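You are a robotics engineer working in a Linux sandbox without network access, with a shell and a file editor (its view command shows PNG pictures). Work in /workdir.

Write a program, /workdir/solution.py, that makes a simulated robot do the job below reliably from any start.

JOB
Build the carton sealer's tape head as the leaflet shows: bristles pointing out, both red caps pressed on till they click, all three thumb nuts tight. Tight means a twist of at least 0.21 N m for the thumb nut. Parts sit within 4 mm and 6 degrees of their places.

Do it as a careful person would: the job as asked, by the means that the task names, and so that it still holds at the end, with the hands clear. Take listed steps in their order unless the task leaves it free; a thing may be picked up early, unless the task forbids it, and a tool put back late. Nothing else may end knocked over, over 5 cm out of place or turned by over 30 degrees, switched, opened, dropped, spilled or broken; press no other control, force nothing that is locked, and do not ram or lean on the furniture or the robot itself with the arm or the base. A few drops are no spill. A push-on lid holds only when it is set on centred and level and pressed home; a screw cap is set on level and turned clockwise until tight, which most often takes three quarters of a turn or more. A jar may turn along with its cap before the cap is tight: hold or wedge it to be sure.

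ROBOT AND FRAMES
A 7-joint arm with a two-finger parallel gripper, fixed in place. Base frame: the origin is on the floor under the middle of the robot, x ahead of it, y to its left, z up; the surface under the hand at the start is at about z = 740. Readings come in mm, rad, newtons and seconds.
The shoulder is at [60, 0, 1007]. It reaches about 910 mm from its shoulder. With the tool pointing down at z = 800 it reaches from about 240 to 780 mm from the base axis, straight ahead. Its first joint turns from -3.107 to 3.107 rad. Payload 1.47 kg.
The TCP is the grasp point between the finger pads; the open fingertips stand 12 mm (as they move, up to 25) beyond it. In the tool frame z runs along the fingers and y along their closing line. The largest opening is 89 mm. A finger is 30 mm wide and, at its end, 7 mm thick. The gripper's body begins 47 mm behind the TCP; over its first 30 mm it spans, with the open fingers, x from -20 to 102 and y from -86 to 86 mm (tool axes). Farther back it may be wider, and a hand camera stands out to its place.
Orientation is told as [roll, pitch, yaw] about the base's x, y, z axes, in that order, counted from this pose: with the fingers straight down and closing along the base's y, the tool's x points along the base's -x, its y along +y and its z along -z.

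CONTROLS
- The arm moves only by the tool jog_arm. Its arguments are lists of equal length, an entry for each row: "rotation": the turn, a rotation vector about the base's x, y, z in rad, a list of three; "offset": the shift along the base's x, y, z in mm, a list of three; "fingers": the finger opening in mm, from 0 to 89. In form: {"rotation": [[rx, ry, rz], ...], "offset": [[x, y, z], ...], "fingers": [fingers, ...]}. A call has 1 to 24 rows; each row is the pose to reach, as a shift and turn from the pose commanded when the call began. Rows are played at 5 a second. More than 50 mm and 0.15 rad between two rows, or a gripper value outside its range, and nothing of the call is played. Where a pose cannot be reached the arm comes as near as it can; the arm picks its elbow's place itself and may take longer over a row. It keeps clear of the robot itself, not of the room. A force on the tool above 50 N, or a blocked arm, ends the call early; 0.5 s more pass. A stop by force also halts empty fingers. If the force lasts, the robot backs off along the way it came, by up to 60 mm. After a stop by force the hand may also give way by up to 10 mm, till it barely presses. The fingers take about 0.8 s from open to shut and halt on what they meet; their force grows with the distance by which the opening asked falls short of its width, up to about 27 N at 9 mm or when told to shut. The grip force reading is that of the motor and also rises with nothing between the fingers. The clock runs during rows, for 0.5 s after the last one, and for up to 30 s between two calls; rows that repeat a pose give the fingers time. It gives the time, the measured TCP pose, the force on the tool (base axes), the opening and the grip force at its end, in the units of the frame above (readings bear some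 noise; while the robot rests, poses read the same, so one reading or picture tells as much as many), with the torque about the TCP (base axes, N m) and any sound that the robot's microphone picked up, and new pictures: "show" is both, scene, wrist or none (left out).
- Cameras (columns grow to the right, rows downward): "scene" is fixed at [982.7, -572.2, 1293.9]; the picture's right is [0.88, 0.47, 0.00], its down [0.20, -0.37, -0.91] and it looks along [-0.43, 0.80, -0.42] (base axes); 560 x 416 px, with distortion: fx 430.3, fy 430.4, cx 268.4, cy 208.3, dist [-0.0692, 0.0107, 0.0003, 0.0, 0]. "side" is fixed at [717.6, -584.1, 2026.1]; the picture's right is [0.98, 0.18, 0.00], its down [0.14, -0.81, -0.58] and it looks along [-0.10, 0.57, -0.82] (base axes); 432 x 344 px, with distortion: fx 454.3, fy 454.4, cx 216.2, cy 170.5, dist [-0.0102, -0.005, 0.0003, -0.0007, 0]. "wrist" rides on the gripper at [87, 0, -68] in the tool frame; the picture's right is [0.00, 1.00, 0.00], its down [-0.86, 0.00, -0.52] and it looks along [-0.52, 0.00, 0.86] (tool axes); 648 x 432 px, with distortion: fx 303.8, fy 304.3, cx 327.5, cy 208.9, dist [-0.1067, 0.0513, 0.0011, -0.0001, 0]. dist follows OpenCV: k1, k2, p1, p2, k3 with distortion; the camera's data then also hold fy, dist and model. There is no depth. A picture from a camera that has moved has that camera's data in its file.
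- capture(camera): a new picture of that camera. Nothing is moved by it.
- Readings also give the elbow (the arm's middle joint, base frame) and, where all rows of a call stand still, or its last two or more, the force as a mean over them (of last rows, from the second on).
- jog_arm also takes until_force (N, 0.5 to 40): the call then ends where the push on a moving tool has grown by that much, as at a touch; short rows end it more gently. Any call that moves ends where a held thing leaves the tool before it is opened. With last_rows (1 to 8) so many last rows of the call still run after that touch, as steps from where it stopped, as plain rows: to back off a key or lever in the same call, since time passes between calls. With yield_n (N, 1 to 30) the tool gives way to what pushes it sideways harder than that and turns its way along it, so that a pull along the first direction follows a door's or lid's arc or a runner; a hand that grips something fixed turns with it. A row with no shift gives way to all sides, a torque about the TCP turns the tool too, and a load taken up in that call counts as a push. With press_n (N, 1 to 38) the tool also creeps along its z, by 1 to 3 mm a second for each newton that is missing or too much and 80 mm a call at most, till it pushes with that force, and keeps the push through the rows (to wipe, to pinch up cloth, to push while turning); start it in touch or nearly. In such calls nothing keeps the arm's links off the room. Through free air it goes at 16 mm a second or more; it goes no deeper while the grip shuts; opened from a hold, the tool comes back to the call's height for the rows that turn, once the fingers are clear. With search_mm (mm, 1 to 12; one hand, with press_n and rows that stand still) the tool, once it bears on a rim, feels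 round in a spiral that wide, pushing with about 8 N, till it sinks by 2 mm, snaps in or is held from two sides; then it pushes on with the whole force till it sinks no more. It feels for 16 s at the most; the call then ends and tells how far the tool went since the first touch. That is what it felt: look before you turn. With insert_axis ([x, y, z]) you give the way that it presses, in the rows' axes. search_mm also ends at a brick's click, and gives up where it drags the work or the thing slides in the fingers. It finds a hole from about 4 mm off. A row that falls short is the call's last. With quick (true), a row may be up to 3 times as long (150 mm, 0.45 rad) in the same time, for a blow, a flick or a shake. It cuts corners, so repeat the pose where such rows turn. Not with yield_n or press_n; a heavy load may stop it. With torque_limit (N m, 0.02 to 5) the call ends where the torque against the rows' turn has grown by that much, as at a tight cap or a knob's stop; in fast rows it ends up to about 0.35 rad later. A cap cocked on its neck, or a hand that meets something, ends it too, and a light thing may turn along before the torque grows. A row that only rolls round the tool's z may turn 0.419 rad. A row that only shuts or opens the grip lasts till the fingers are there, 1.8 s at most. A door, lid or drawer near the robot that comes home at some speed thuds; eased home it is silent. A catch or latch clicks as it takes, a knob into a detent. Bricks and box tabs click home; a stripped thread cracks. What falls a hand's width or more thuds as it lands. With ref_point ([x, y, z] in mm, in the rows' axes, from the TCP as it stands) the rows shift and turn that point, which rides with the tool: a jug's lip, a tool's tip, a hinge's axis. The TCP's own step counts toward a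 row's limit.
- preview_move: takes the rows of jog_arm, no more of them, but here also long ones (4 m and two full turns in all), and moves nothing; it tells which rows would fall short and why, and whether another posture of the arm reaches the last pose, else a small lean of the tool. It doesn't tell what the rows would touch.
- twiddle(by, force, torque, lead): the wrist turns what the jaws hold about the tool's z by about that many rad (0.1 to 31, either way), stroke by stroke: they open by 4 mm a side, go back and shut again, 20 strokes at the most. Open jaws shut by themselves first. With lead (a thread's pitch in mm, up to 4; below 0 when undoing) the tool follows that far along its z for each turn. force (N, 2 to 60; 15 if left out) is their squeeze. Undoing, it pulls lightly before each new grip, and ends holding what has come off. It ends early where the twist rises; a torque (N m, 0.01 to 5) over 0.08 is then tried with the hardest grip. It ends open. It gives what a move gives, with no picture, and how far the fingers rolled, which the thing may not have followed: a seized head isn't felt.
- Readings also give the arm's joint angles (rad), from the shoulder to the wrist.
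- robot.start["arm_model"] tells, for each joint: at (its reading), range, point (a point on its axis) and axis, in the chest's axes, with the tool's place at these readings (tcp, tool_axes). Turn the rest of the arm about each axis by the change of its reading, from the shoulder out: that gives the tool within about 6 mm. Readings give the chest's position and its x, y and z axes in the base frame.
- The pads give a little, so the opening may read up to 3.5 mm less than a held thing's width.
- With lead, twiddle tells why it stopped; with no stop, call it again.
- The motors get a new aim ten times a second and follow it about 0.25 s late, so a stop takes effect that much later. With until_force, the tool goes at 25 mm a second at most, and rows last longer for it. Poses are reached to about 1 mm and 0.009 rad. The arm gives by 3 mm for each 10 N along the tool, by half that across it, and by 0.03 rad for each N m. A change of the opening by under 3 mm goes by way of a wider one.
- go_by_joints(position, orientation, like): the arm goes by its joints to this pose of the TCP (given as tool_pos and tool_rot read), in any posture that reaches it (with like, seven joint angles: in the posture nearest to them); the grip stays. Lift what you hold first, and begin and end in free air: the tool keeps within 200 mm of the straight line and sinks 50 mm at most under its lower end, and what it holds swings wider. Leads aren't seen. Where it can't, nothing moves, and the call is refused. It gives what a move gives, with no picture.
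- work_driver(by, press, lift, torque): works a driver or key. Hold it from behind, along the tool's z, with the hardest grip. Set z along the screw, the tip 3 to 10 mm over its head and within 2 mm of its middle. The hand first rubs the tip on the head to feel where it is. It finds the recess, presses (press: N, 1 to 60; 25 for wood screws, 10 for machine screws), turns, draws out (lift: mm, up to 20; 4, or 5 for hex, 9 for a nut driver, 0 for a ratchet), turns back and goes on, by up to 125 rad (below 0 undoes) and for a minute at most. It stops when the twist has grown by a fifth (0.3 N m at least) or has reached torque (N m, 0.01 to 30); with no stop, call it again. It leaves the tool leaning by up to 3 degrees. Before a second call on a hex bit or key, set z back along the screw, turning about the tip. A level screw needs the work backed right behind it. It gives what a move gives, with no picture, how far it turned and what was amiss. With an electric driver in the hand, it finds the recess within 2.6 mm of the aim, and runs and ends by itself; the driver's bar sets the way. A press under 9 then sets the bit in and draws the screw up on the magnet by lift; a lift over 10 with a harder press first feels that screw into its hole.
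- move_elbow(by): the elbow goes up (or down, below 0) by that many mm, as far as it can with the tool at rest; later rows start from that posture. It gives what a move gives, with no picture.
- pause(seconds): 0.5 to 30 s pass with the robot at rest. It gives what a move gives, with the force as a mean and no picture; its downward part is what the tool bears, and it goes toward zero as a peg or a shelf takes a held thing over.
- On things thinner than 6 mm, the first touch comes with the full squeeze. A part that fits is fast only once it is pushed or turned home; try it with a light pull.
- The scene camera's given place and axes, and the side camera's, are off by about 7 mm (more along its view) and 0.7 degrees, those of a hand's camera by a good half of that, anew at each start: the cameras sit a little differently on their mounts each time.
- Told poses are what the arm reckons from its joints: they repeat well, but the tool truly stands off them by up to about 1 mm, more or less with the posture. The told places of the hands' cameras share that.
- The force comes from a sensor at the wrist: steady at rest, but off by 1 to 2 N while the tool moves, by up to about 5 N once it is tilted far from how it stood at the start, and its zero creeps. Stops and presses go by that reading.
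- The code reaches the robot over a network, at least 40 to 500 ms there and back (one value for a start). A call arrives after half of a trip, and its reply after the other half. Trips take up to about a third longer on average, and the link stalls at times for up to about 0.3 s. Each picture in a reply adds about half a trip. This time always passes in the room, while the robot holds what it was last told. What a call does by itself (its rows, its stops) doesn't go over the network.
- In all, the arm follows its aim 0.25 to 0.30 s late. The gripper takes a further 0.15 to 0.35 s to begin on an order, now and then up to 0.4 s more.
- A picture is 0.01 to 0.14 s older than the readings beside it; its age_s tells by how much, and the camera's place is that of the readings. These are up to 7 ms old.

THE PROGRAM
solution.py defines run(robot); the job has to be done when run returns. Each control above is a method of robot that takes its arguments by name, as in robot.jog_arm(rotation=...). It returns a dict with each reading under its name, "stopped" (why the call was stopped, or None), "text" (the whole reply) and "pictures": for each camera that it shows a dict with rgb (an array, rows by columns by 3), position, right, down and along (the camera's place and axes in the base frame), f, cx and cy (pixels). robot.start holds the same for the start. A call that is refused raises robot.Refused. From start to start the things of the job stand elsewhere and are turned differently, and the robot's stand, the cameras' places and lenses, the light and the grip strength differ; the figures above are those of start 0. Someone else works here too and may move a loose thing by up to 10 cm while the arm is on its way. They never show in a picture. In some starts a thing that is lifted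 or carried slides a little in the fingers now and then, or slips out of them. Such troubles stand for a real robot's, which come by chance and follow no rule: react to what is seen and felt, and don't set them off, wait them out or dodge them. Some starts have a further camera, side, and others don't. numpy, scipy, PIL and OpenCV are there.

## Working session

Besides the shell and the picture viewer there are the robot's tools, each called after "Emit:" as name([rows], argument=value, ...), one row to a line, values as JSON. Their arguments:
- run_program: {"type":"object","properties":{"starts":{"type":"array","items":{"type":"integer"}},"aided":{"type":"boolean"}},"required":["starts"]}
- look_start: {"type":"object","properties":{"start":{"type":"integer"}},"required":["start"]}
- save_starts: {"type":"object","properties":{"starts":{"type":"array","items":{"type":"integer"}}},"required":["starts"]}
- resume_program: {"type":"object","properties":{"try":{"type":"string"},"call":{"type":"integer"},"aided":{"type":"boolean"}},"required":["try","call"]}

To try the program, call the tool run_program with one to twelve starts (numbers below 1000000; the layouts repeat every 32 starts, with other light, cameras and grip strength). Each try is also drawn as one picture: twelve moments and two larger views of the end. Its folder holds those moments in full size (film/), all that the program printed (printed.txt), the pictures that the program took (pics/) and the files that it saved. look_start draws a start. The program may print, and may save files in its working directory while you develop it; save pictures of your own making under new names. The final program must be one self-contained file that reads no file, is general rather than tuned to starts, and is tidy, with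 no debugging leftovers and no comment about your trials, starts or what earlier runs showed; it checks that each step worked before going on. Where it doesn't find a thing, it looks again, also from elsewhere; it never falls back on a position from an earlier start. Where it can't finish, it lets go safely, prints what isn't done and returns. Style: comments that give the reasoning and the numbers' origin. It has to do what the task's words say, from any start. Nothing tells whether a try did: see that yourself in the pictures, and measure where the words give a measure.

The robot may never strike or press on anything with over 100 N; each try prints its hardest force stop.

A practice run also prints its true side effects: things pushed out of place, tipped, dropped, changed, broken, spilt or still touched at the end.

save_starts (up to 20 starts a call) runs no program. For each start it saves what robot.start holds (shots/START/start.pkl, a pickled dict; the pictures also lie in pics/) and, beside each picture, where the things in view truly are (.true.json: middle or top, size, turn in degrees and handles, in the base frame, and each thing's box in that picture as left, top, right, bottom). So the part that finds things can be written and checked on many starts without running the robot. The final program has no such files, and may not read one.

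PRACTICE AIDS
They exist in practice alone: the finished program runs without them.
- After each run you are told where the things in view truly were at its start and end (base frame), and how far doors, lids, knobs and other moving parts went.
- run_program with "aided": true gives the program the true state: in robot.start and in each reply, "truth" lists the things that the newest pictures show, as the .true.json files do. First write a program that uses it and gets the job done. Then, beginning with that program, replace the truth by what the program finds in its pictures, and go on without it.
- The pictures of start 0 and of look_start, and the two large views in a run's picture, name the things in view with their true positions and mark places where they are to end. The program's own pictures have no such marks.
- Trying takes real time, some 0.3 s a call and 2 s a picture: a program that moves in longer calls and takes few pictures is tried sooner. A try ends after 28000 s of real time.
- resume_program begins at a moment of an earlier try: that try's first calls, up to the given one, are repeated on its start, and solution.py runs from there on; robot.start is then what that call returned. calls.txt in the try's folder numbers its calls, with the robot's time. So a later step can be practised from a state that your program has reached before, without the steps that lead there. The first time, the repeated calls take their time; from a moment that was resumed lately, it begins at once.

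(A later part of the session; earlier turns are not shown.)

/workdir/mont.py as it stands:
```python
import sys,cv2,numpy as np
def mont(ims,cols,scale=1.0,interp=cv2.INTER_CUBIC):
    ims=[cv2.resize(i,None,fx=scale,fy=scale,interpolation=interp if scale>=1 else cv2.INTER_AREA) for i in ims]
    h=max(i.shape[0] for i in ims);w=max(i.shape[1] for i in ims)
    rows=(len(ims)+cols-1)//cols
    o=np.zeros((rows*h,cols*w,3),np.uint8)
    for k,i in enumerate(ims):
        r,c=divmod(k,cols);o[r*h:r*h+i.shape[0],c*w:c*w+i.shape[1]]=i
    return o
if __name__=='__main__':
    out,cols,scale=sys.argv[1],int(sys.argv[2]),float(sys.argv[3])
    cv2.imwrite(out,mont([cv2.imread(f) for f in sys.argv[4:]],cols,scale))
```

View /workdir/v/a.png

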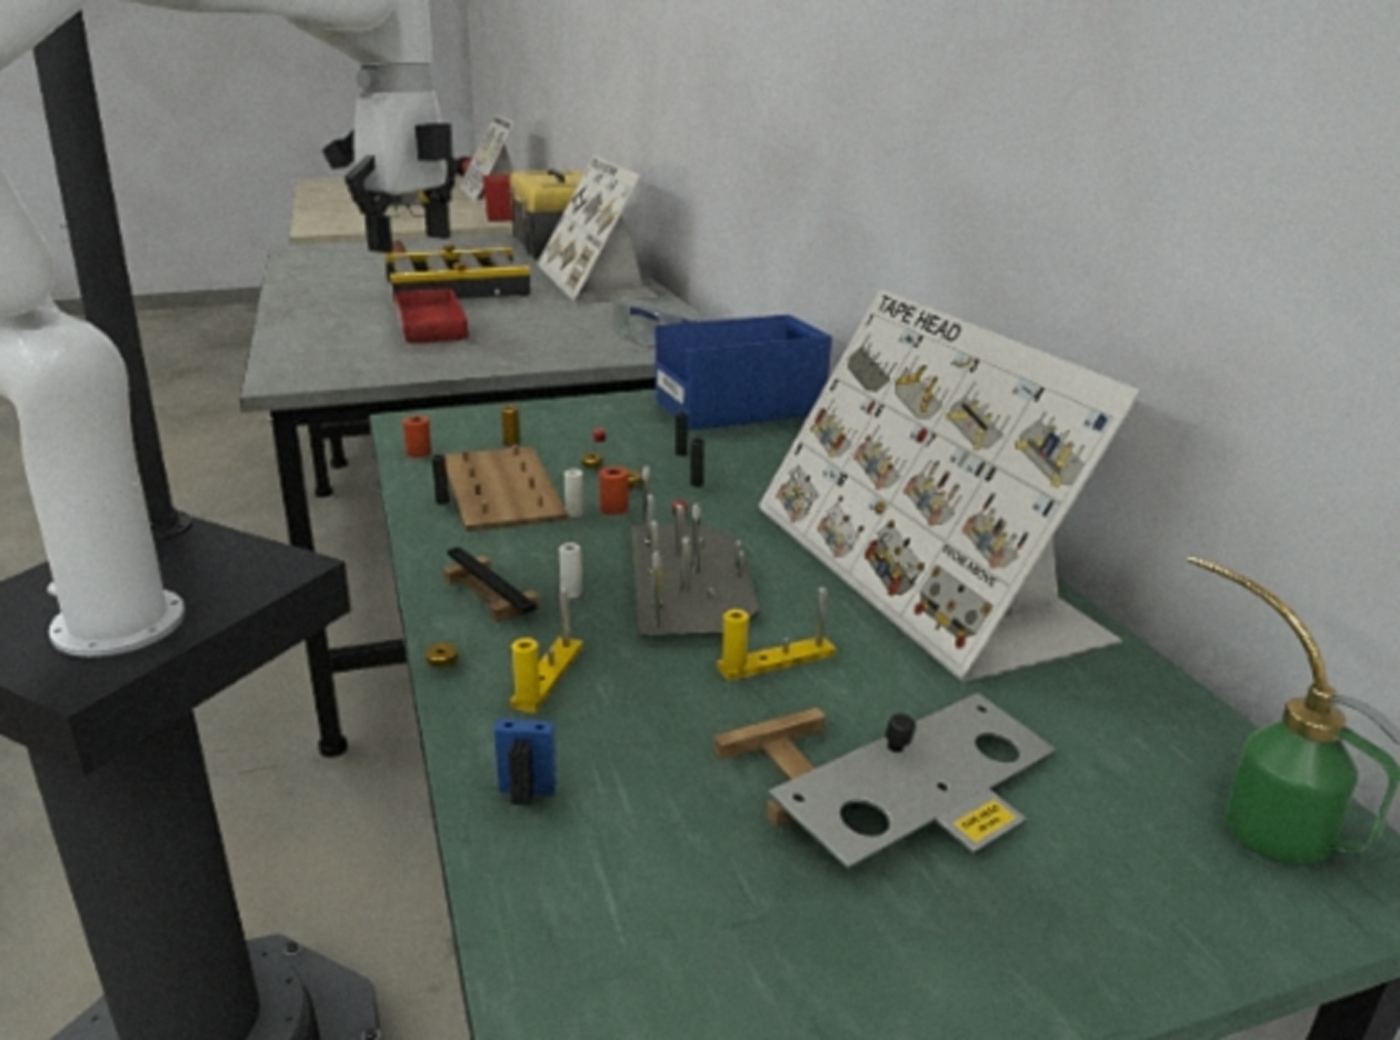

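View /workdir/v/b.png

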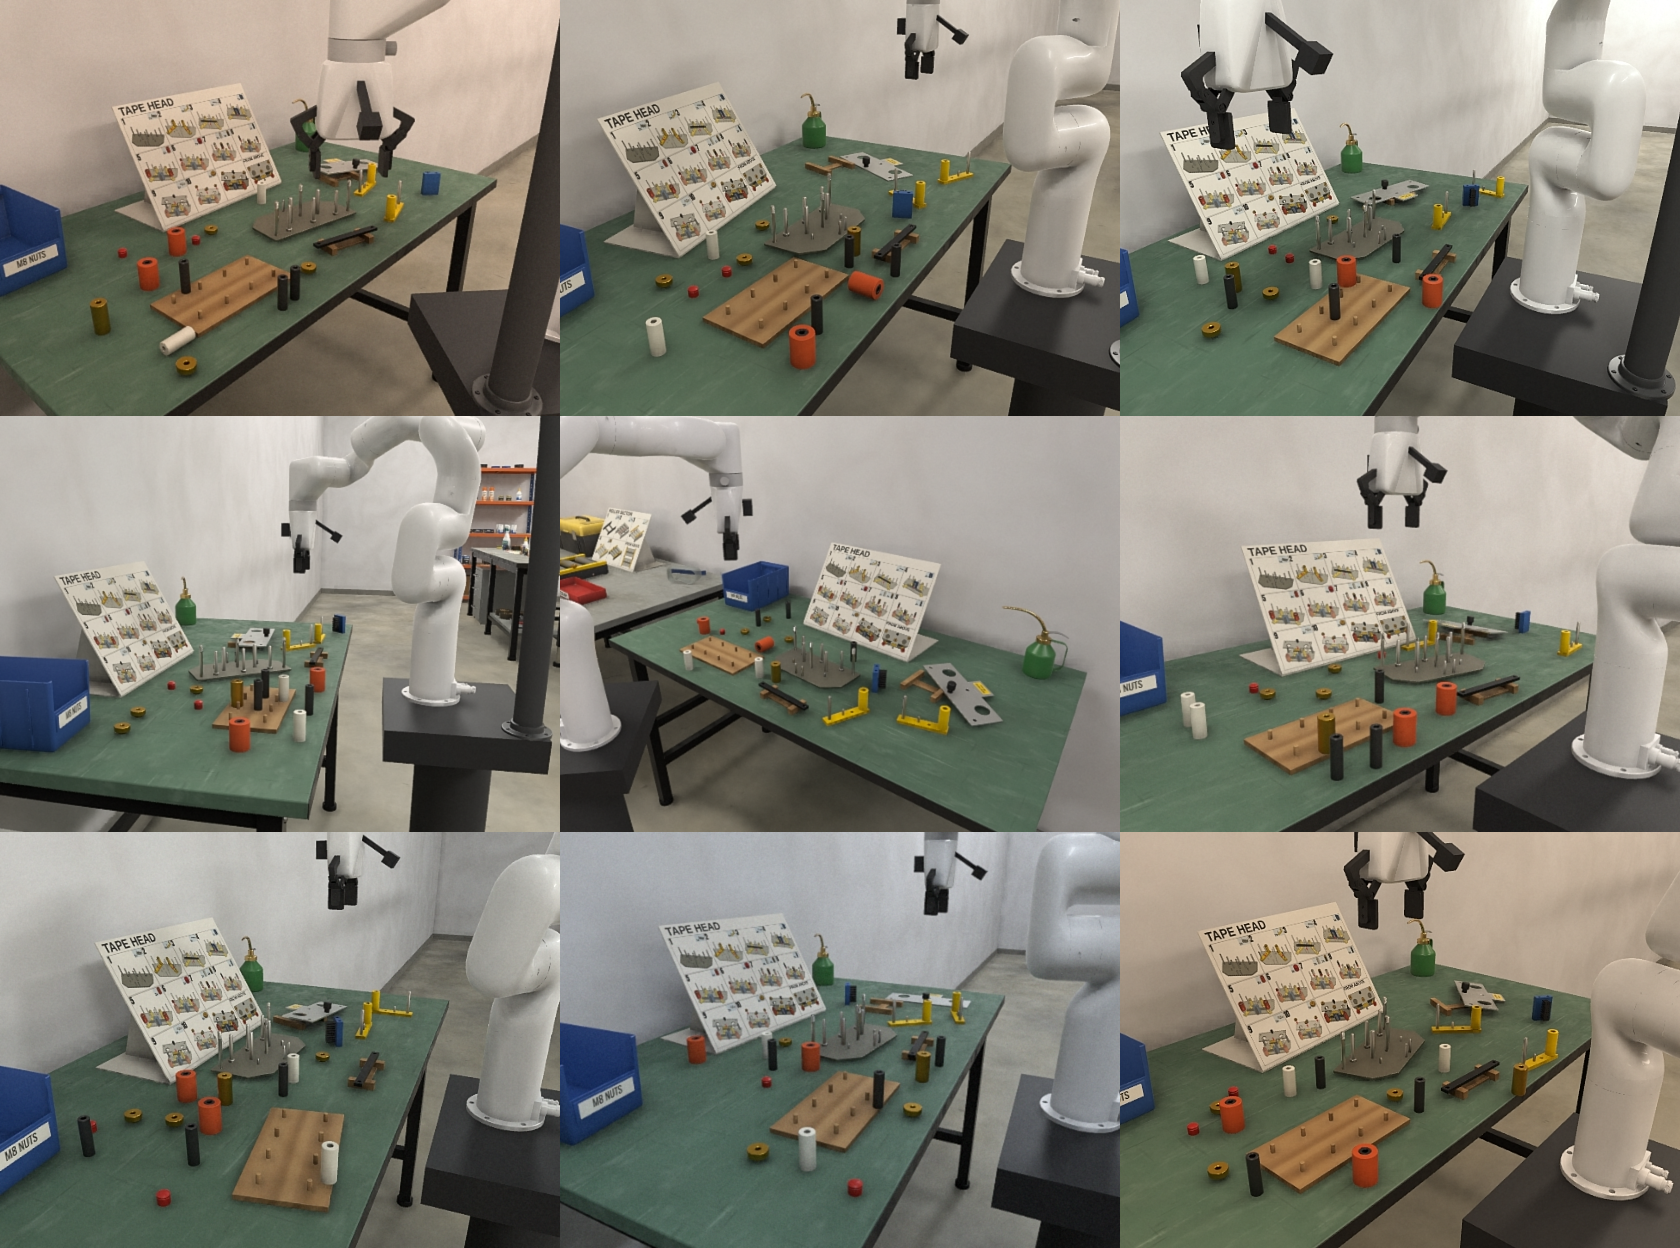

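View /workdir/v/c.png

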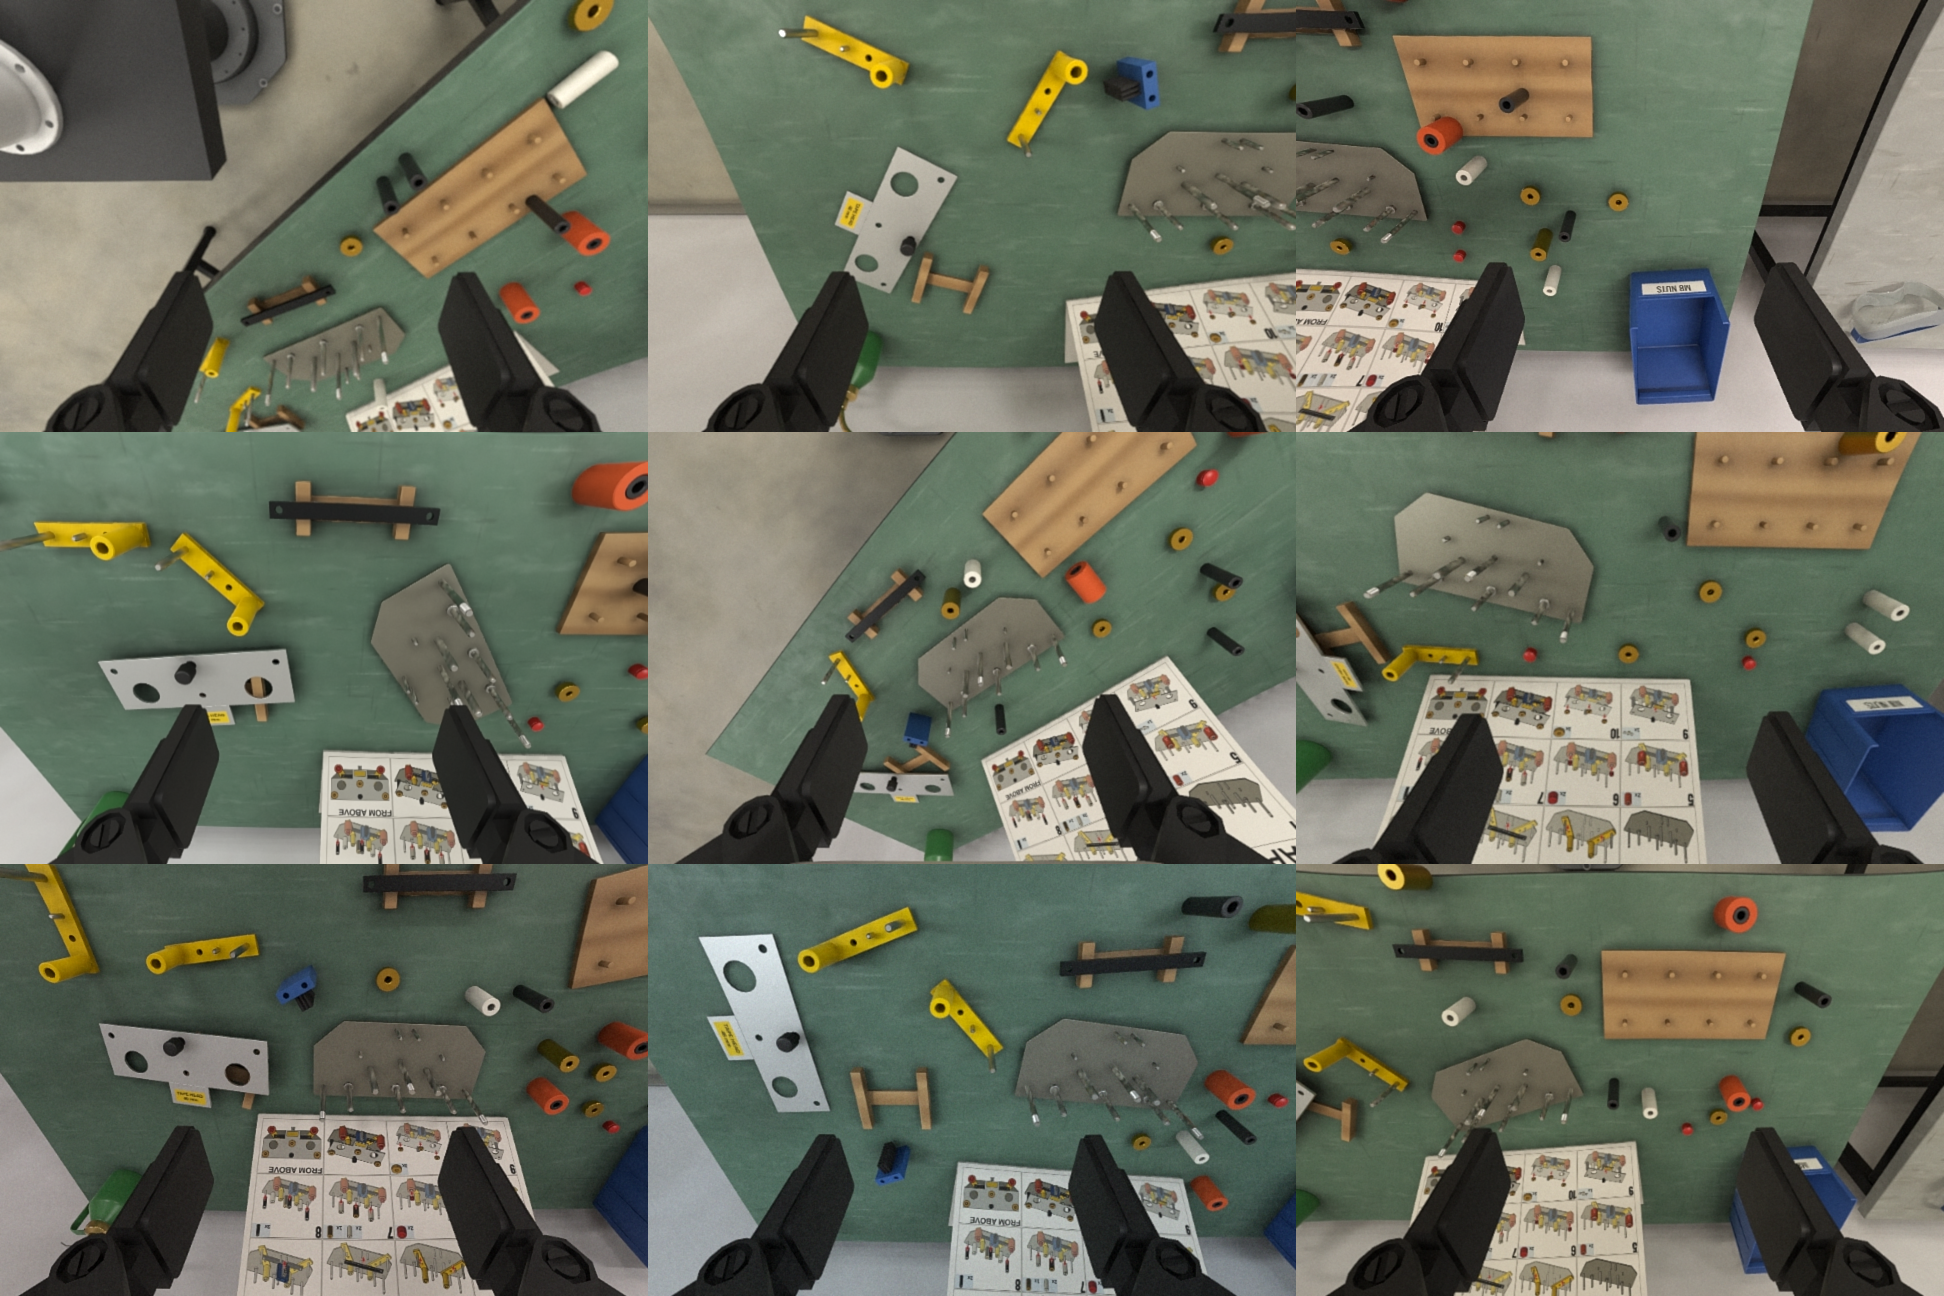

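```bash
cd /workdir; cat > tr.py <<'E'
import pickle,json,os
def truth(s):
    th={}
    for c in ['scene','wrist','side']:
        f=f'/workdir/shots/{s}/pics/000_{c}.true.json'
        if os.path.exists(f):
          for t in json.load(open(f))['things']:
            th[(t['name'],tuple(t.get('centre',[])))]=t
    return list(th.values())
def start(s): return pickle.load(open(f'/workdir/shots/{s}/start.pkl','rb'))
E
python3 -c "
from tr import *
import numpy as np
names=set()
for s in range(32):
    T=truth(s);d=start(s)
    names|={t['name'] for t in T}
    g=lambda n:[t for t in T if t['name']==n]
    p=g('tape head side plate')[0];c=g('cover plate')[0];l=g('black link bar')[0]
    r=lambda t:int(np.hypot(t['centre'][0]-60,t['centre'][1]))
    print(s,len(T),len(d['pictures']),'ch',d['chest position'][2],'plate',p['centre'][:2],p['yaw'],p['foot_top_z'][0],'r',r(p),'| cover r',r(c),c['tilt'],c['foot_top_z'][0],'| link',l['tilt'],l['foot_top_z'][0],'| rmax',max(r(t) for t in T if t is not c),'rmin',min(r(t) for t in T),[ (t['name'][:9],t['tilt']) for t in T if t['tilt']>0 and t is not c])
print(names)
"
```

```text
0 16 3 ch 1006.9 plate [521.0, 367.0] 122.0 740.0 r 589 | cover r 807 9 735.0 | link 0 756.0 | rmax 748 rmin 373 []
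1 16 3 ch 1006.9 plate [502.0, 373.0] 124.0 740.0 r 578 | cover r 830 6 740.0 | link 0 756.0 | rmax 810 rmin 424 [('white gui', 90)]
2 16 3 ch 1007.1 plate [519.0, 21.0] -90.0 740.0 r 459 | cover r 700 0 740.0 | link 0 756.0 | rmax 669 rmin 271 [('orange ru', 90)]
3 16 3 ch 1006.9 plate [484.0, -65.0] -95.0 740.0 r 428 | cover r 611 0 756.0 | link 0 756.0 | rmax 658 rmin 213 []
4 16 3 ch 1007.0 plate [531.0, -114.0] 34.0 740.0 r 484 | cover r 672 0 756.0 | link 0 756.0 | rmax 689 rmin 253 []
5 16 3 ch 1006.9 plate [582.0, 215.0] -50.0 740.0 r 564 | cover r 895 6 738.0 | link 0 756.0 | rmax 771 rmin 325 [('orange ru', 90)]
6 16 3 ch 1006.9 plate [497.0, -113.0] -106.0 740.0 r 451 | cover r 742 10 740.0 | link 0 756.0 | rmax 745 rmin 281 []
7 16 3 ch 1007.3 plate [544.0, -68.0] -92.0 740.0 r 488 | cover r 622 7 740.0 | link 0 756.0 | rmax 692 rmin 259 []
8 16 3 ch 1007.1 plate [521.0, -150.0] -97.0 740.0 r 484 | cover r 750 0 740.0 | link 0 756.0 | rmax 775 rmin 271 []
9 16 3 ch 1007.1 plate [568.0, -95.0] -70.0 740.0 r 516 | cover r 764 8 735.0 | link 0 756.0 | rmax 639 rmin 249 []
10 16 3 ch 1007.0 plate [469.0, 78.0] 89.0 740.0 r 416 | cover r 576 0 755.0 | link 0 756.0 | rmax 726 rmin 300 []
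11 16 3 ch 1007.1 plate [539.0, -10.0] 10.0 740.0 r 479 | cover r 493 0 756.0 | link 0 756.0 | rmax 709 rmin 263 []
12 16 3 ch 1006.8 plate [573.0, 343.0] 45.0 740.0 r 617 | cover r 745 0 740.0 | link 0 756.0 | rmax 765 rmin 390 []
13 16 3 ch 1007.0 plate [476.0, 376.0] -48.0 740.0 r 560 | cover r 867 7 740.0 | link 0 756.0 | rmax 857 rmin 382 []
14 16 3 ch 1007.0 plate [634.0, 185.0] 142.0 740.0 r 603 | cover r 853 6 740.0 | link 0 756.0 | rmax 765 rmin 326 []
15 16 3 ch 1007.1 plate [548.0, -129.0] -90.0 740.0 r 504 | cover r 611 0 756.0 | link 0 756.0 | rmax 731 rmin 291 []
16 16 3 ch 1006.8 plate [569.0, 289.0] 146.0 740.0 r 585 | cover r 698 6 739.0 | link 0 756.0 | rmax 768 rmin 316 [('white gui', 90), ('orange ru', 90)]
17 16 3 ch 1006.9 plate [489.0, -70.0] -170.0 740.0 r 434 | cover r 700 16 740.0 | link 0 756.0 | rmax 601 rmin 251 []
18 16 3 ch 1007.2 plate [591.0, -27.0] -89.0 740.0 r 531 | cover r 767 6 740.0 | link 0 756.0 | rmax 763 rmin 233 []
19 16 3 ch 1006.9 plate [476.0, 26.0] -91.0 740.0 r 416 | cover r 595 7 740.0 | link 0 756.0 | rmax 690 rmin 224 []
20 16 3 ch 1007.0 plate [483.0, 13.0] 174.0 740.0 r 423 | cover r 688 0 756.0 | link 0 756.0 | rmax 707 rmin 232 []
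21 16 3 ch 1007.0 plate [524.0, -150.0] -90.0 740.0 r 487 | cover r 700 0 756.0 | link 0 756.0 | rmax 631 rmin 288 []
22 16 3 ch 1007.2 plate [553.0, 19.0] -84.0 740.0 r 493 | cover r 550 0 756.0 | link 0 756.0 | rmax 737 rmin 292 []
23 16 3 ch 1006.9 plate [391.0, 364.0] -49.0 740.0 r 491 | cover r 774 8 740.0 | link 0 756.0 | rmax 816 rmin 356 []
24 16 3 ch 1007.1 plate [514.0, -70.0] -87.0 740.0 r 459 | cover r 646 0 756.0 | link 0 756.0 | rmax 756 rmin 270 []
25 16 3 ch 1007.1 plate [447.0, 360.0] -44.0 740.0 r 528 | cover r 689 5 740.0 | link 0 756.0 | rmax 801 rmin 372 []
26 16 3 ch 1006.9 plate [527.0, -129.0] 51.0 740.0 r 484 | cover r 646 0 756.0 | link 0 756.0 | rmax 742 rmin 258 [('orange ru', 90)]
27 16 3 ch 1006.9 plate [483.0, 3.0] -83.0 740.0 r 423 | cover r 646 7 738.0 | link 0 756.0 | rmax 752 rmin 254 []
28 16 3 ch 1007.2 plate [474.0, 0.0] -90.0 740.0 r 414 | cover r 670 7 736.0 | link 0 756.0 | rmax 690 rmin 254 []
29 16 3 ch 1007.0 plate [551.0, -48.0] -66.0 740.0 r 493 | cover r 700 8 740.0 | link 0 756.0 | rmax 768 rmin 270 []
30 16 3 ch 1007.0 plate [579.0, -61.0] -102.0 740.0 r 522 | cover r 649 11 744.0 | link 0 756.0 | rmax 694 rmin 258 []
31 16 3 ch 1006.8 plate [484.0, -118.0] -87.0 740.0 r 440 | cover r 684 0 756.0 | link 0 756.0 | rmax 640 rmin 223 []
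{'black spacer', 'black link bar', 'knurled brass roller', 'red retaining cap', 'white guide roller', 'orange rubber roller', 'yellow swing arm', 'cover plate', 'tape head side plate', 'blue tape brush'}
```

```bash
cd /workdir; python3 mont.py v/a.png 2 2 shots/2/pics/000_scene.png shots/2/pics/000_side.png
```

```text
(no output)
```

View /workdir/v/a.png

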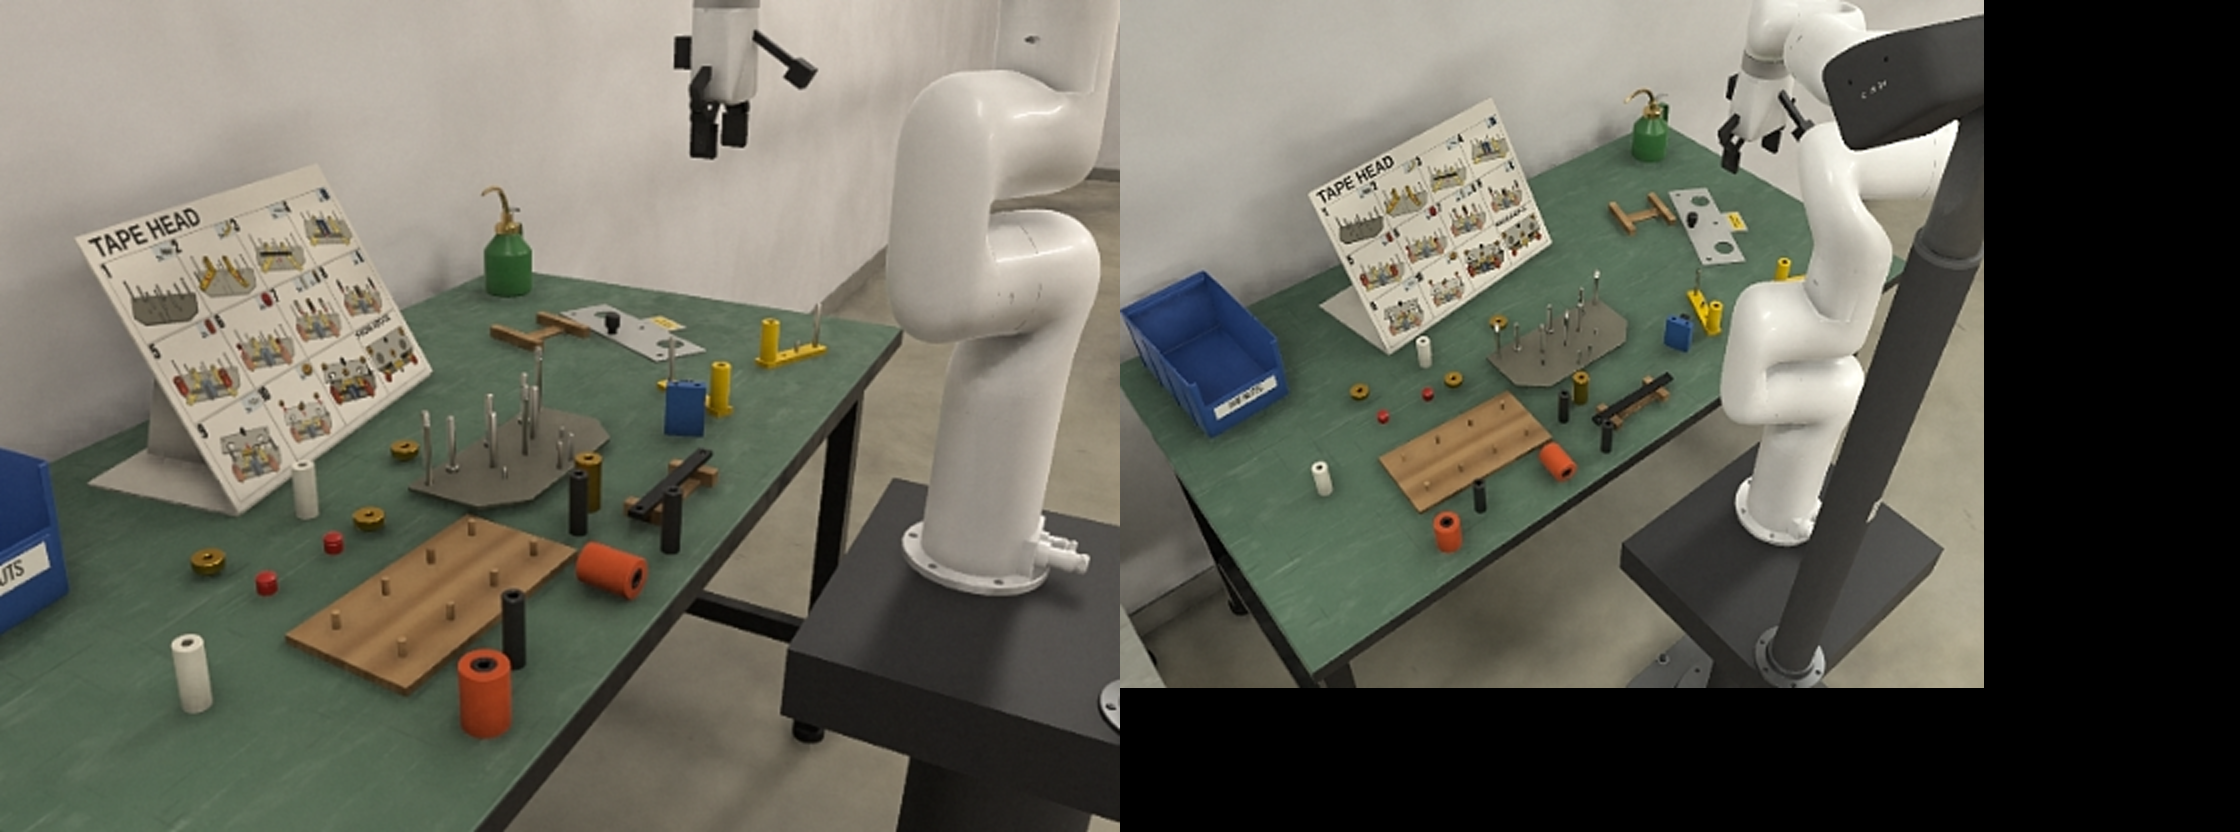

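Emit:
look_start(start=2)

```text
time: 0.0
tool_pos: [440.7, -301.9, 1040.8]
tool_rot: [0.0, 0.0, 0.002]
ft_force: [0.0, 0.0, 0.0]
wrist_torque: [0.0, 0.0, 0.0]
opening: 88.7
finger_force: 0.1
joint angles: [-0.623, 0.021, -0.049, 1.805, 0.002, 1.316, 2.468]
elbow: [106.0, -36.0, 1299.0]
chest position: [-0.2, 0.1, 1007.1]
chest axes: [[1.0, 0.0004, 0.0], [-0.0004, 1.0, 0.0], [0.0, 0.0, 1.0]]
pictures: runs/003_start2/pics/000_scene.png, runs/003_start2/pics/000_wrist.png, runs/003_start2/pics/000_side.png
```

```bash
cd /workdir; cat > geo.py <<'E'
import numpy as np, cv2, json
class Cam:
    def __init__(s,p):
        s.C=np.array(p['position'],float); s.R=np.array([p['right'],p['down'],p['along']],float)
        s.K=np.array([[p['f'],0,p['cx']],[0,p.get('fy',p['f']),p['cy']],[0,0,1.]]); s.d=np.array(p.get('dist',[0]*5),float)
        s.rgb=p.get('rgb')
    def ray(s,uv):
        n=cv2.undistortPointsIter(np.array(uv,float).reshape(-1,1,2),s.K,s.d,None,None,(3,30,1e-9)).reshape(-1,2)
        r=np.c_[n,np.ones(len(n))]@s.R
        return r/np.linalg.norm(r,axis=1)[:,None]
    def proj(s,P):
        q=(np.array(P,float).reshape(-1,3)-s.C)@s.R.T
        return cv2.projectPoints(q,np.zeros(3),np.zeros(3),s.K,s.d)[0].reshape(-1,2)
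    def onz(s,uv,z):
        r=s.ray(uv); return s.C+r*((z-s.C[2])/r[:,2])[:,None]
def load(f):
    p=json.load(open(f.replace('.png','.json')));p['rgb']=cv2.imread(f)[:,:,::-1].copy();return Cam(p)
def tri(obs):
    A=np.zeros((3,3));b=np.zeros(3)
    for c,uv in obs:
        r=c.ray(uv)[0];M=np.eye(3)-np.outer(r,r);A+=M;b+=M@c.C
    return np.linalg.solve(A,b)
E
python3 -c "
from geo import *
a=load('shots/2/pics/000_scene.png');b=load('shots/2/pics/000_side.png')
for p,q in [((77,235),(1310,191)),((316,165),(1492,98)),((432,372),(1553,243)),((238,513),(1390,353))]:
    print(tri([(a,np.array(p)/2),(b,(np.array(q)-[1120,0])/2)]),a.onz(np.array(p)/2,740))
print(b.onz((np.array([[1320,675],[1905,258],[1670,125]])-[1120,0])/2,740))
print(a.C,b.C)
"
```

```text
[ 807.5155392   300.37649916 1019.30799775] [[1878.63680669 -500.32990268  740.        ]]
[ 860.37373549  -91.21948149 1018.8568371 ] [[ 2008.54656635 -1406.36481982   740.        ]]
[ 711.02140674 -107.52214908  774.18199314] [[ 764.94359734 -183.4688071   740.        ]]
[654.3417089  288.90768836 774.29330365] [[701.34918137 242.84114577 740.        ]]
[[ 256.25875842  652.66394569  740.        ]
 [ 277.45679389 -625.95932974  740.        ]
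 [ 912.01150422 -625.80012611  740.        ]]
[ -15.6  908.8 1229.9] [-337.5  767.2 1833. ]
```

View /workdir/runs/003_start2/pics/000_wrist.png

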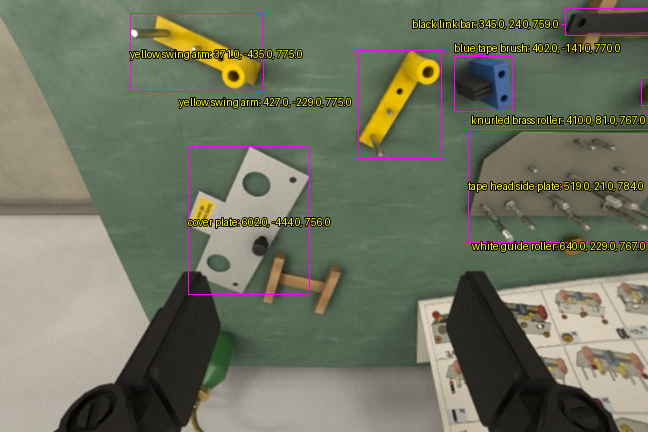

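```bash
cd /workdir; cat > base0.py <<'E'
import numpy as np, cv2, time, pickle
from scipy.spatial.transform import Rotation as Rot
R0=np.diag([-1.,1.,-1.])
def Rz(a): return Rot.from_rotvec([0,0,a]).as_matrix()
def Ry(a): return Rot.from_rotvec([0,a,0]).as_matrix()
def Rx(a): return Rot.from_rotvec([a,0,0]).as_matrix()
class Arm:
    def __init__(s,robot):
        s.r=robot; s.f=89.; s.take(robot.start); s.log=[]
    def take(s,o):
        s.o=o; s.p=np.array(o['tool_pos']); s.R=Rot.from_euler('xyz',o['tool_rot']).as_matrix()@R0
        return o
    def go(s,p,R=None,f=None,step=40,astep=.13,**kw):
        if f is not None: s.f=f
        d=np.array(p)-s.p; w=Rot.from_matrix(R@s.R.T).as_rotvec() if R is not None else np.zeros(3)
        n=int(max(1,np.ceil(np.linalg.norm(d)/step),np.ceil(np.linalg.norm(w)/astep)))
        k=0
        while k<n:
            m=min(24,n-k); k+=m
            t=np.arange(1,m+1)[:,None]/n
            kk=dict(kw)
            if k<n: kk.pop('show',None)
            o=s.take(s.r.jog_arm(rotation=(t*w).tolist(),offset=(t*d).tolist(),fingers=[s.f]*m,**kk))
            if o['stopped']: print('STOP',o['stopped']); break
        return o
    def cam(s,C,R):
        s.go(np.array(C)-R@np.array([87,0,-68.]),R)
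        return s.snap()
    def snap(s,c='wrist'):
        o=s.r.capture(camera=c)
        return o
E
cat base0.py > solution.py; cat >> solution.py <<'E'
def run(robot):
    import os,sys
    print(os.getcwd(),os.listdir('.'),[x for x in dir(robot) if x[0]!='_'])
    a=Arm(robot)
    o=a.go([480,100,1000],R0)
    print(o['text']); print(o.keys())
    R=Rz(0.135)@Ry(-0.47)@R0
    TL=np.array([815,295,1012.]);TR=np.array([868,-100,1012.]);BL=np.array([670,275,765.])
    n=np.cross(BL-TL,TR-TL);n/=np.linalg.norm(n);print(n)
    c=lambda u,v:TL+u*(TR-TL)+v*(BL-TL)
    o=a.cam(c(.5,.35)+n*300,R)
    print(o['text']); print(o.keys())
    for v in (.2,.5,.74):
        for u in (.125,.375,.625,.875):
            a.cam(c(u,v)+n*165,R)
    a.go([520,0,1000],R)
    a.go([520,0,1000],R0)
    print(robot.preview_move(rotation=[[0,0,0],[0,0,0]],offset=[[100,0,0],[500,0,-200]],fingers=[89,89]))
E
```

```text
(no output)
```

Emit:
run_program(starts=[2], aided=true)

```text
start 2: the program ran to its end; ended at 37 s after 30 calls; force stops 0; side effects: none; picture: runs/004_start2/film.png
truly, at the start (base frame, mm): tape head side plate middle [519.0, 21.0, 784.0], turned -90.0 degrees; black spacer middle [338.0, 335.0, 771.0], turned -44.0 degrees; black spacer middle [305.0, 118.0, 771.0], turned -131.0 degrees; black spacer middle [394.0, 130.0, 771.0], turned -105.0 degrees; white guide roller middle [640.0, 229.0, 767.0], turned 140.0 degrees; white guide roller middle [512.0, 494.0, 767.0], turned -51.0 degrees; knurled brass roller middle [410.0, 81.0, 767.0], turned 175.0 degrees; yellow swing arm middle [371.0, -435.0, 775.0], turned -116.0 degrees; orange rubber roller middle [323.0, 202.0, 758.0], turned 85.0 degrees; yellow swing arm middle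 [427.0, -229.0, 775.0], turned -27.0 degrees; orange rubber roller middle [320.0, 404.0, 765.0], turned 151.0 degrees; black link bar middle [345.0, 24.0, 759.0], turned -91.0 degrees; blue tape brush middle [402.0, -141.0, 770.0], turned 21.0 degrees; cover plate middle [602.0, -444.0, 756.0], turned -30.0 degrees; red retaining cap middle [576.0, 353.0, 748.0], turned -130.0 degrees; red retaining cap middle [572.0, 270.0, 748.0], turned -170.0 degrees
truly, at the end (base frame, mm): tape head side plate middle [519.0, 21.0, 784.0], turned -90.0 degrees; black spacer middle [338.0, 335.0, 771.0], turned -44.0 degrees; black spacer middle [305.0, 118.0, 771.0], turned -131.0 degrees; black spacer middle [394.0, 130.0, 771.0], turned -105.0 degrees; white guide roller middle [640.0, 229.0, 767.0], turned 140.0 degrees; white guide roller middle [512.0, 494.0, 767.0], turned -51.0 degrees; knurled brass roller middle [410.0, 81.0, 767.0], turned 175.0 degrees; yellow swing arm middle [371.0, -435.0, 775.0], turned -116.0 degrees; orange rubber roller middle [323.0, 202.0, 758.0], turned 85.0 degrees; yellow swing arm middle [427.0, -229.0, 775.0], turned -27.0 degrees; orange rubber roller middle [320.0, 404.0, 765.0], turned 151.0 degrees; black link bar middle [345.0, 24.0, 759.0], turned -91.0 degrees; blue tape brush middle [402.0, -141.0, 770.0], turned 21.0 degrees; cover plate middle [602.0, -444.0, 756.0], turned -30.0 degrees; red retaining cap middle [576.0, 353.0, 748.0], turned -130.0 degrees; red retaining cap middle [572.0, 270.0, 748.0], turned -170.0 degrees
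 1, 7 at its end (1 is at the shoulder); short by 287.0 mm and 0.0 rad; no clear posture reaches the last pose from here)', 'truth': [{'name': 'tape head side plate', 'centre': [519.0, 21.0, 784.0], 'size': [250.0, 123.0, 89.0], 'yaw': -90.0, 'tilt': 0, 'foot_top_z': [740.0, 829.0]}, {'name': 'black spacer', 'centre': [338.0, 335.0, 771.0], 'size': [18.0, 18.0, 62.0], 'yaw': -44.0, 'tilt': 0, 'foot_top_z': [740.0, 802.0]}, {'name': 'black spacer', 'centre': [305.0, 118.0, 771.0], 'size': [18.0, 18.0, 62.0], 'yaw': -131.0, 'tilt': 0, 'foot_top_z': [740.0, 802.0]}, {'name': 'black spacer', 'centre': [394.0, 130.0, 771.0], 'size': [18.0, 18.0, 62.0], 'yaw': -105.0, 'tilt': 0, 'foot_top_z': [740.0, 802.0]}, {'name': 'white guide roller', 'centre': [640.0, 229.0, 767.0], 'size': [22.0, 22.0, 54.0], 'yaw': 140.0, 'tilt': 0, 'foot_top_z': [740.0, 794.0]}, {'name': 'white guide roller', 'centre': [512.0, 494.0, 767.0], 'size': [22.0, 22.0, 54.0], 'yaw': -51.0, 'tilt': 0, 'foot_top_z': [740.0, 794.0]}, {'name': 'knurled brass roller', 'centre': [410.0, 81.0, 767.0], 'size': [26.0, 26.0, 54.0], 'yaw': 175.0, 'tilt': 0, 'foot_top_z': [740.0, 794.0]}, {'name': 'yellow swing arm', 'centre': [371.0, -435.0, 775.0], 'size': [114.0, 24.0, 70.0], 'yaw': -116.0, 'tilt': 0, 'foot_top_z': [740.0, 809.0]}, {'name': 'orange rubber roller', 'centre': [323.0, 202.0, 758.0], 'size': [36.0, 36.0, 50.0], 'yaw': 85.0, 'tilt': 90, 'foot_top_z': [737.0, 779.0]}, {'name': 'yellow swing arm', 'centre': [427.0, -229.0, 775.0], 'size': [114.0, 24.0, 70.0], 'yaw': -27.0, 'tilt': 0, 'foot_top_z': [740.0, 809.0]}, {'name': 'orange rubber roller', 'centre': [320.0, 404.0, 765.0], 'size': [36.0, 36.0, 50.0], 'yaw': 151.0, 'tilt': 0, 'foot_top_z': [740.0, 790.0]}, {'name': 'black link bar', 'centre': [345.0, 24.0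, 759.0], 'size': [164.0, 16.0, 7.0], 'yaw': -91.0, 'tilt': 0, 'foot_top_z': [756.0, 763.0]}, {'name': 'blue tape brush', 'centre': [402.0, -141.0, 770.0], 'size': [44.0, 34.0, 60.0], 'yaw': 21.0, 'tilt': 0, 'foot_top_z': [740.0, 800.0]}, {'name': 'cover plate', 'centre': [602.0, -444.0, 756.0], 'size': [250.0, 123.0, 32.0], 'yaw': -30.0, 'tilt': 0, 'foot_top_z': [740.0, 772.0]}, {'name': 'red retaining cap', 'centre': [576.0, 353.0, 748.0], 'size': [18.0, 18.0, 17.0], 'yaw': -130.0, 'tilt': 0, 'foot_top_z': [740.0, 757.0]}, {'name': 'red retaining cap', 'centre': [572.0, 270.0, 748.0], 'size': [18.0, 18.0, 17.0], 'yaw': -170.0, 'tilt': 0, 'foot_top_z': [740.0, 757.0]}], 'pictures': {}}
```

```bash
cd /workdir; cut -c1-600 runs/004_start2/printed.txt | head -70; ls runs/004_start2 runs/004_start2/pics; head -8 runs/004_start2/calls.txt | cut -c1-300
```

```text
/workdir/runs/004_start2 ['.link', 'solution.py', 'printed.txt', 'pics'] ['Refused', 'start']
time: 3.0
tool_pos: [480.0, 100.2, 1000.2]
tool_rot: [0.0, 0.0, 0.002]
ft_force: [-0.1, 0.4, 0.1]
wrist_torque: [-0.05, -0.02, 0.0]
opening: 88.7
finger_force: 0.2
joint angles: [-1.059, -0.405, 1.134, 2.087, 0.384, 1.255, 3.058]
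elbow: [55.1, 106.2, 1285.0]
joints allow a turn about the tool's z of: [0.524, -6.283]
chest position: [-0.2, 0.2, 1007.1]
chest axes: [[1.0, 0.0001, 0.0], [-0.0001, 1.0, 0.0], [0.0, 0.0, 1.0]]
dict_keys(['stopped', 'text', 'time', 'tool_pos', 'tool_rot', 'ft_force', 'wrist_torque', 'opening', 'finger_force', 'joint angles', 'elbow', "joints allow a turn about the tool's z of", 'chest position', 'chest axes', 'truth', 'pictures'])
[-0.85264822 -0.11440596  0.50980612]
taken
dict_keys(['stopped', 'text', 'taken', 'truth', 'pictures'])
{'stopped': None, 'text': 'would fall short: row 2 (row 2: joint 1, 7 at its end (1 is at the shoulder); short by 287.0 mm and 0.0 rad; no clear posture reaches the last pose from here)', 'would fall short': 'row 2 (row 2: joint 1, 7 at its end (1 is at the shoulder); short by 287.0 mm and 0.0 rad; no clear posture reaches the last pose from here)', 'truth': [{'name': 'tape head side plate', 'centre': [519.0, 21.0, 784.0], 'size': [250.0, 123.0, 89.0], 'yaw': -90.0, 'tilt': 0, 'foot_top_z': [740.0, 829.0]}, {'name': 'black spacer', 'centre': [338.0, 335.0, 771.0], 'size': [18.0, 18.0, 62.0], '
runs/004_start2:
calls.txt
film
film.png
pics
printed.txt
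solution.py

runs/004_start2/pics:
000_scene.json
000_scene.png
000_side.json
000_side.png
000_wrist.json
000_wrist.png
003_wrist.json
003_wrist.png
006_wrist.json
006_wrist.png
008_wrist.json
008_wrist.png
011_wrist.json
011_wrist.png
013_wrist.json
013_wrist.png
016_wrist.json
016_wrist.png
018_wrist.json
018_wrist.png
020_wrist.json
020_wrist.png
023_wrist.json
023_wrist.png
025_wrist.json
025_wrist.png
027_wrist.json
027_wrist.png
030_wrist.json
030_wrist.png
032_wrist.json
032_wrist.png
1 3.0 s jog_arm
2 4.8 s jog_arm
3 5.1 s capture
4 8.0 s jog_arm
5 8.2 s capture
6 9.8 s jog_arm
7 10.0 s capture
8 11.6 s jog_arm
```

```bash
cd /workdir; python3 -c "
import cv2,glob
from mont import mont
fs=sorted(glob.glob('runs/004_start2/pics/*wrist.png'))[1:]
ims=[cv2.imread(f)[::-1,::-1] for f in fs]
cv2.imwrite('v/a.png',mont(ims[:1],1,2))
cv2.imwrite('v/b.png',mont([i[110:340,200:440] for i in ims[1:7]],3,2.6))
cv2.imwrite('v/c.png',mont([i[130:380,200:440] for i in ims[7:]],3,2.6))
"
```

```text
(no output)
```

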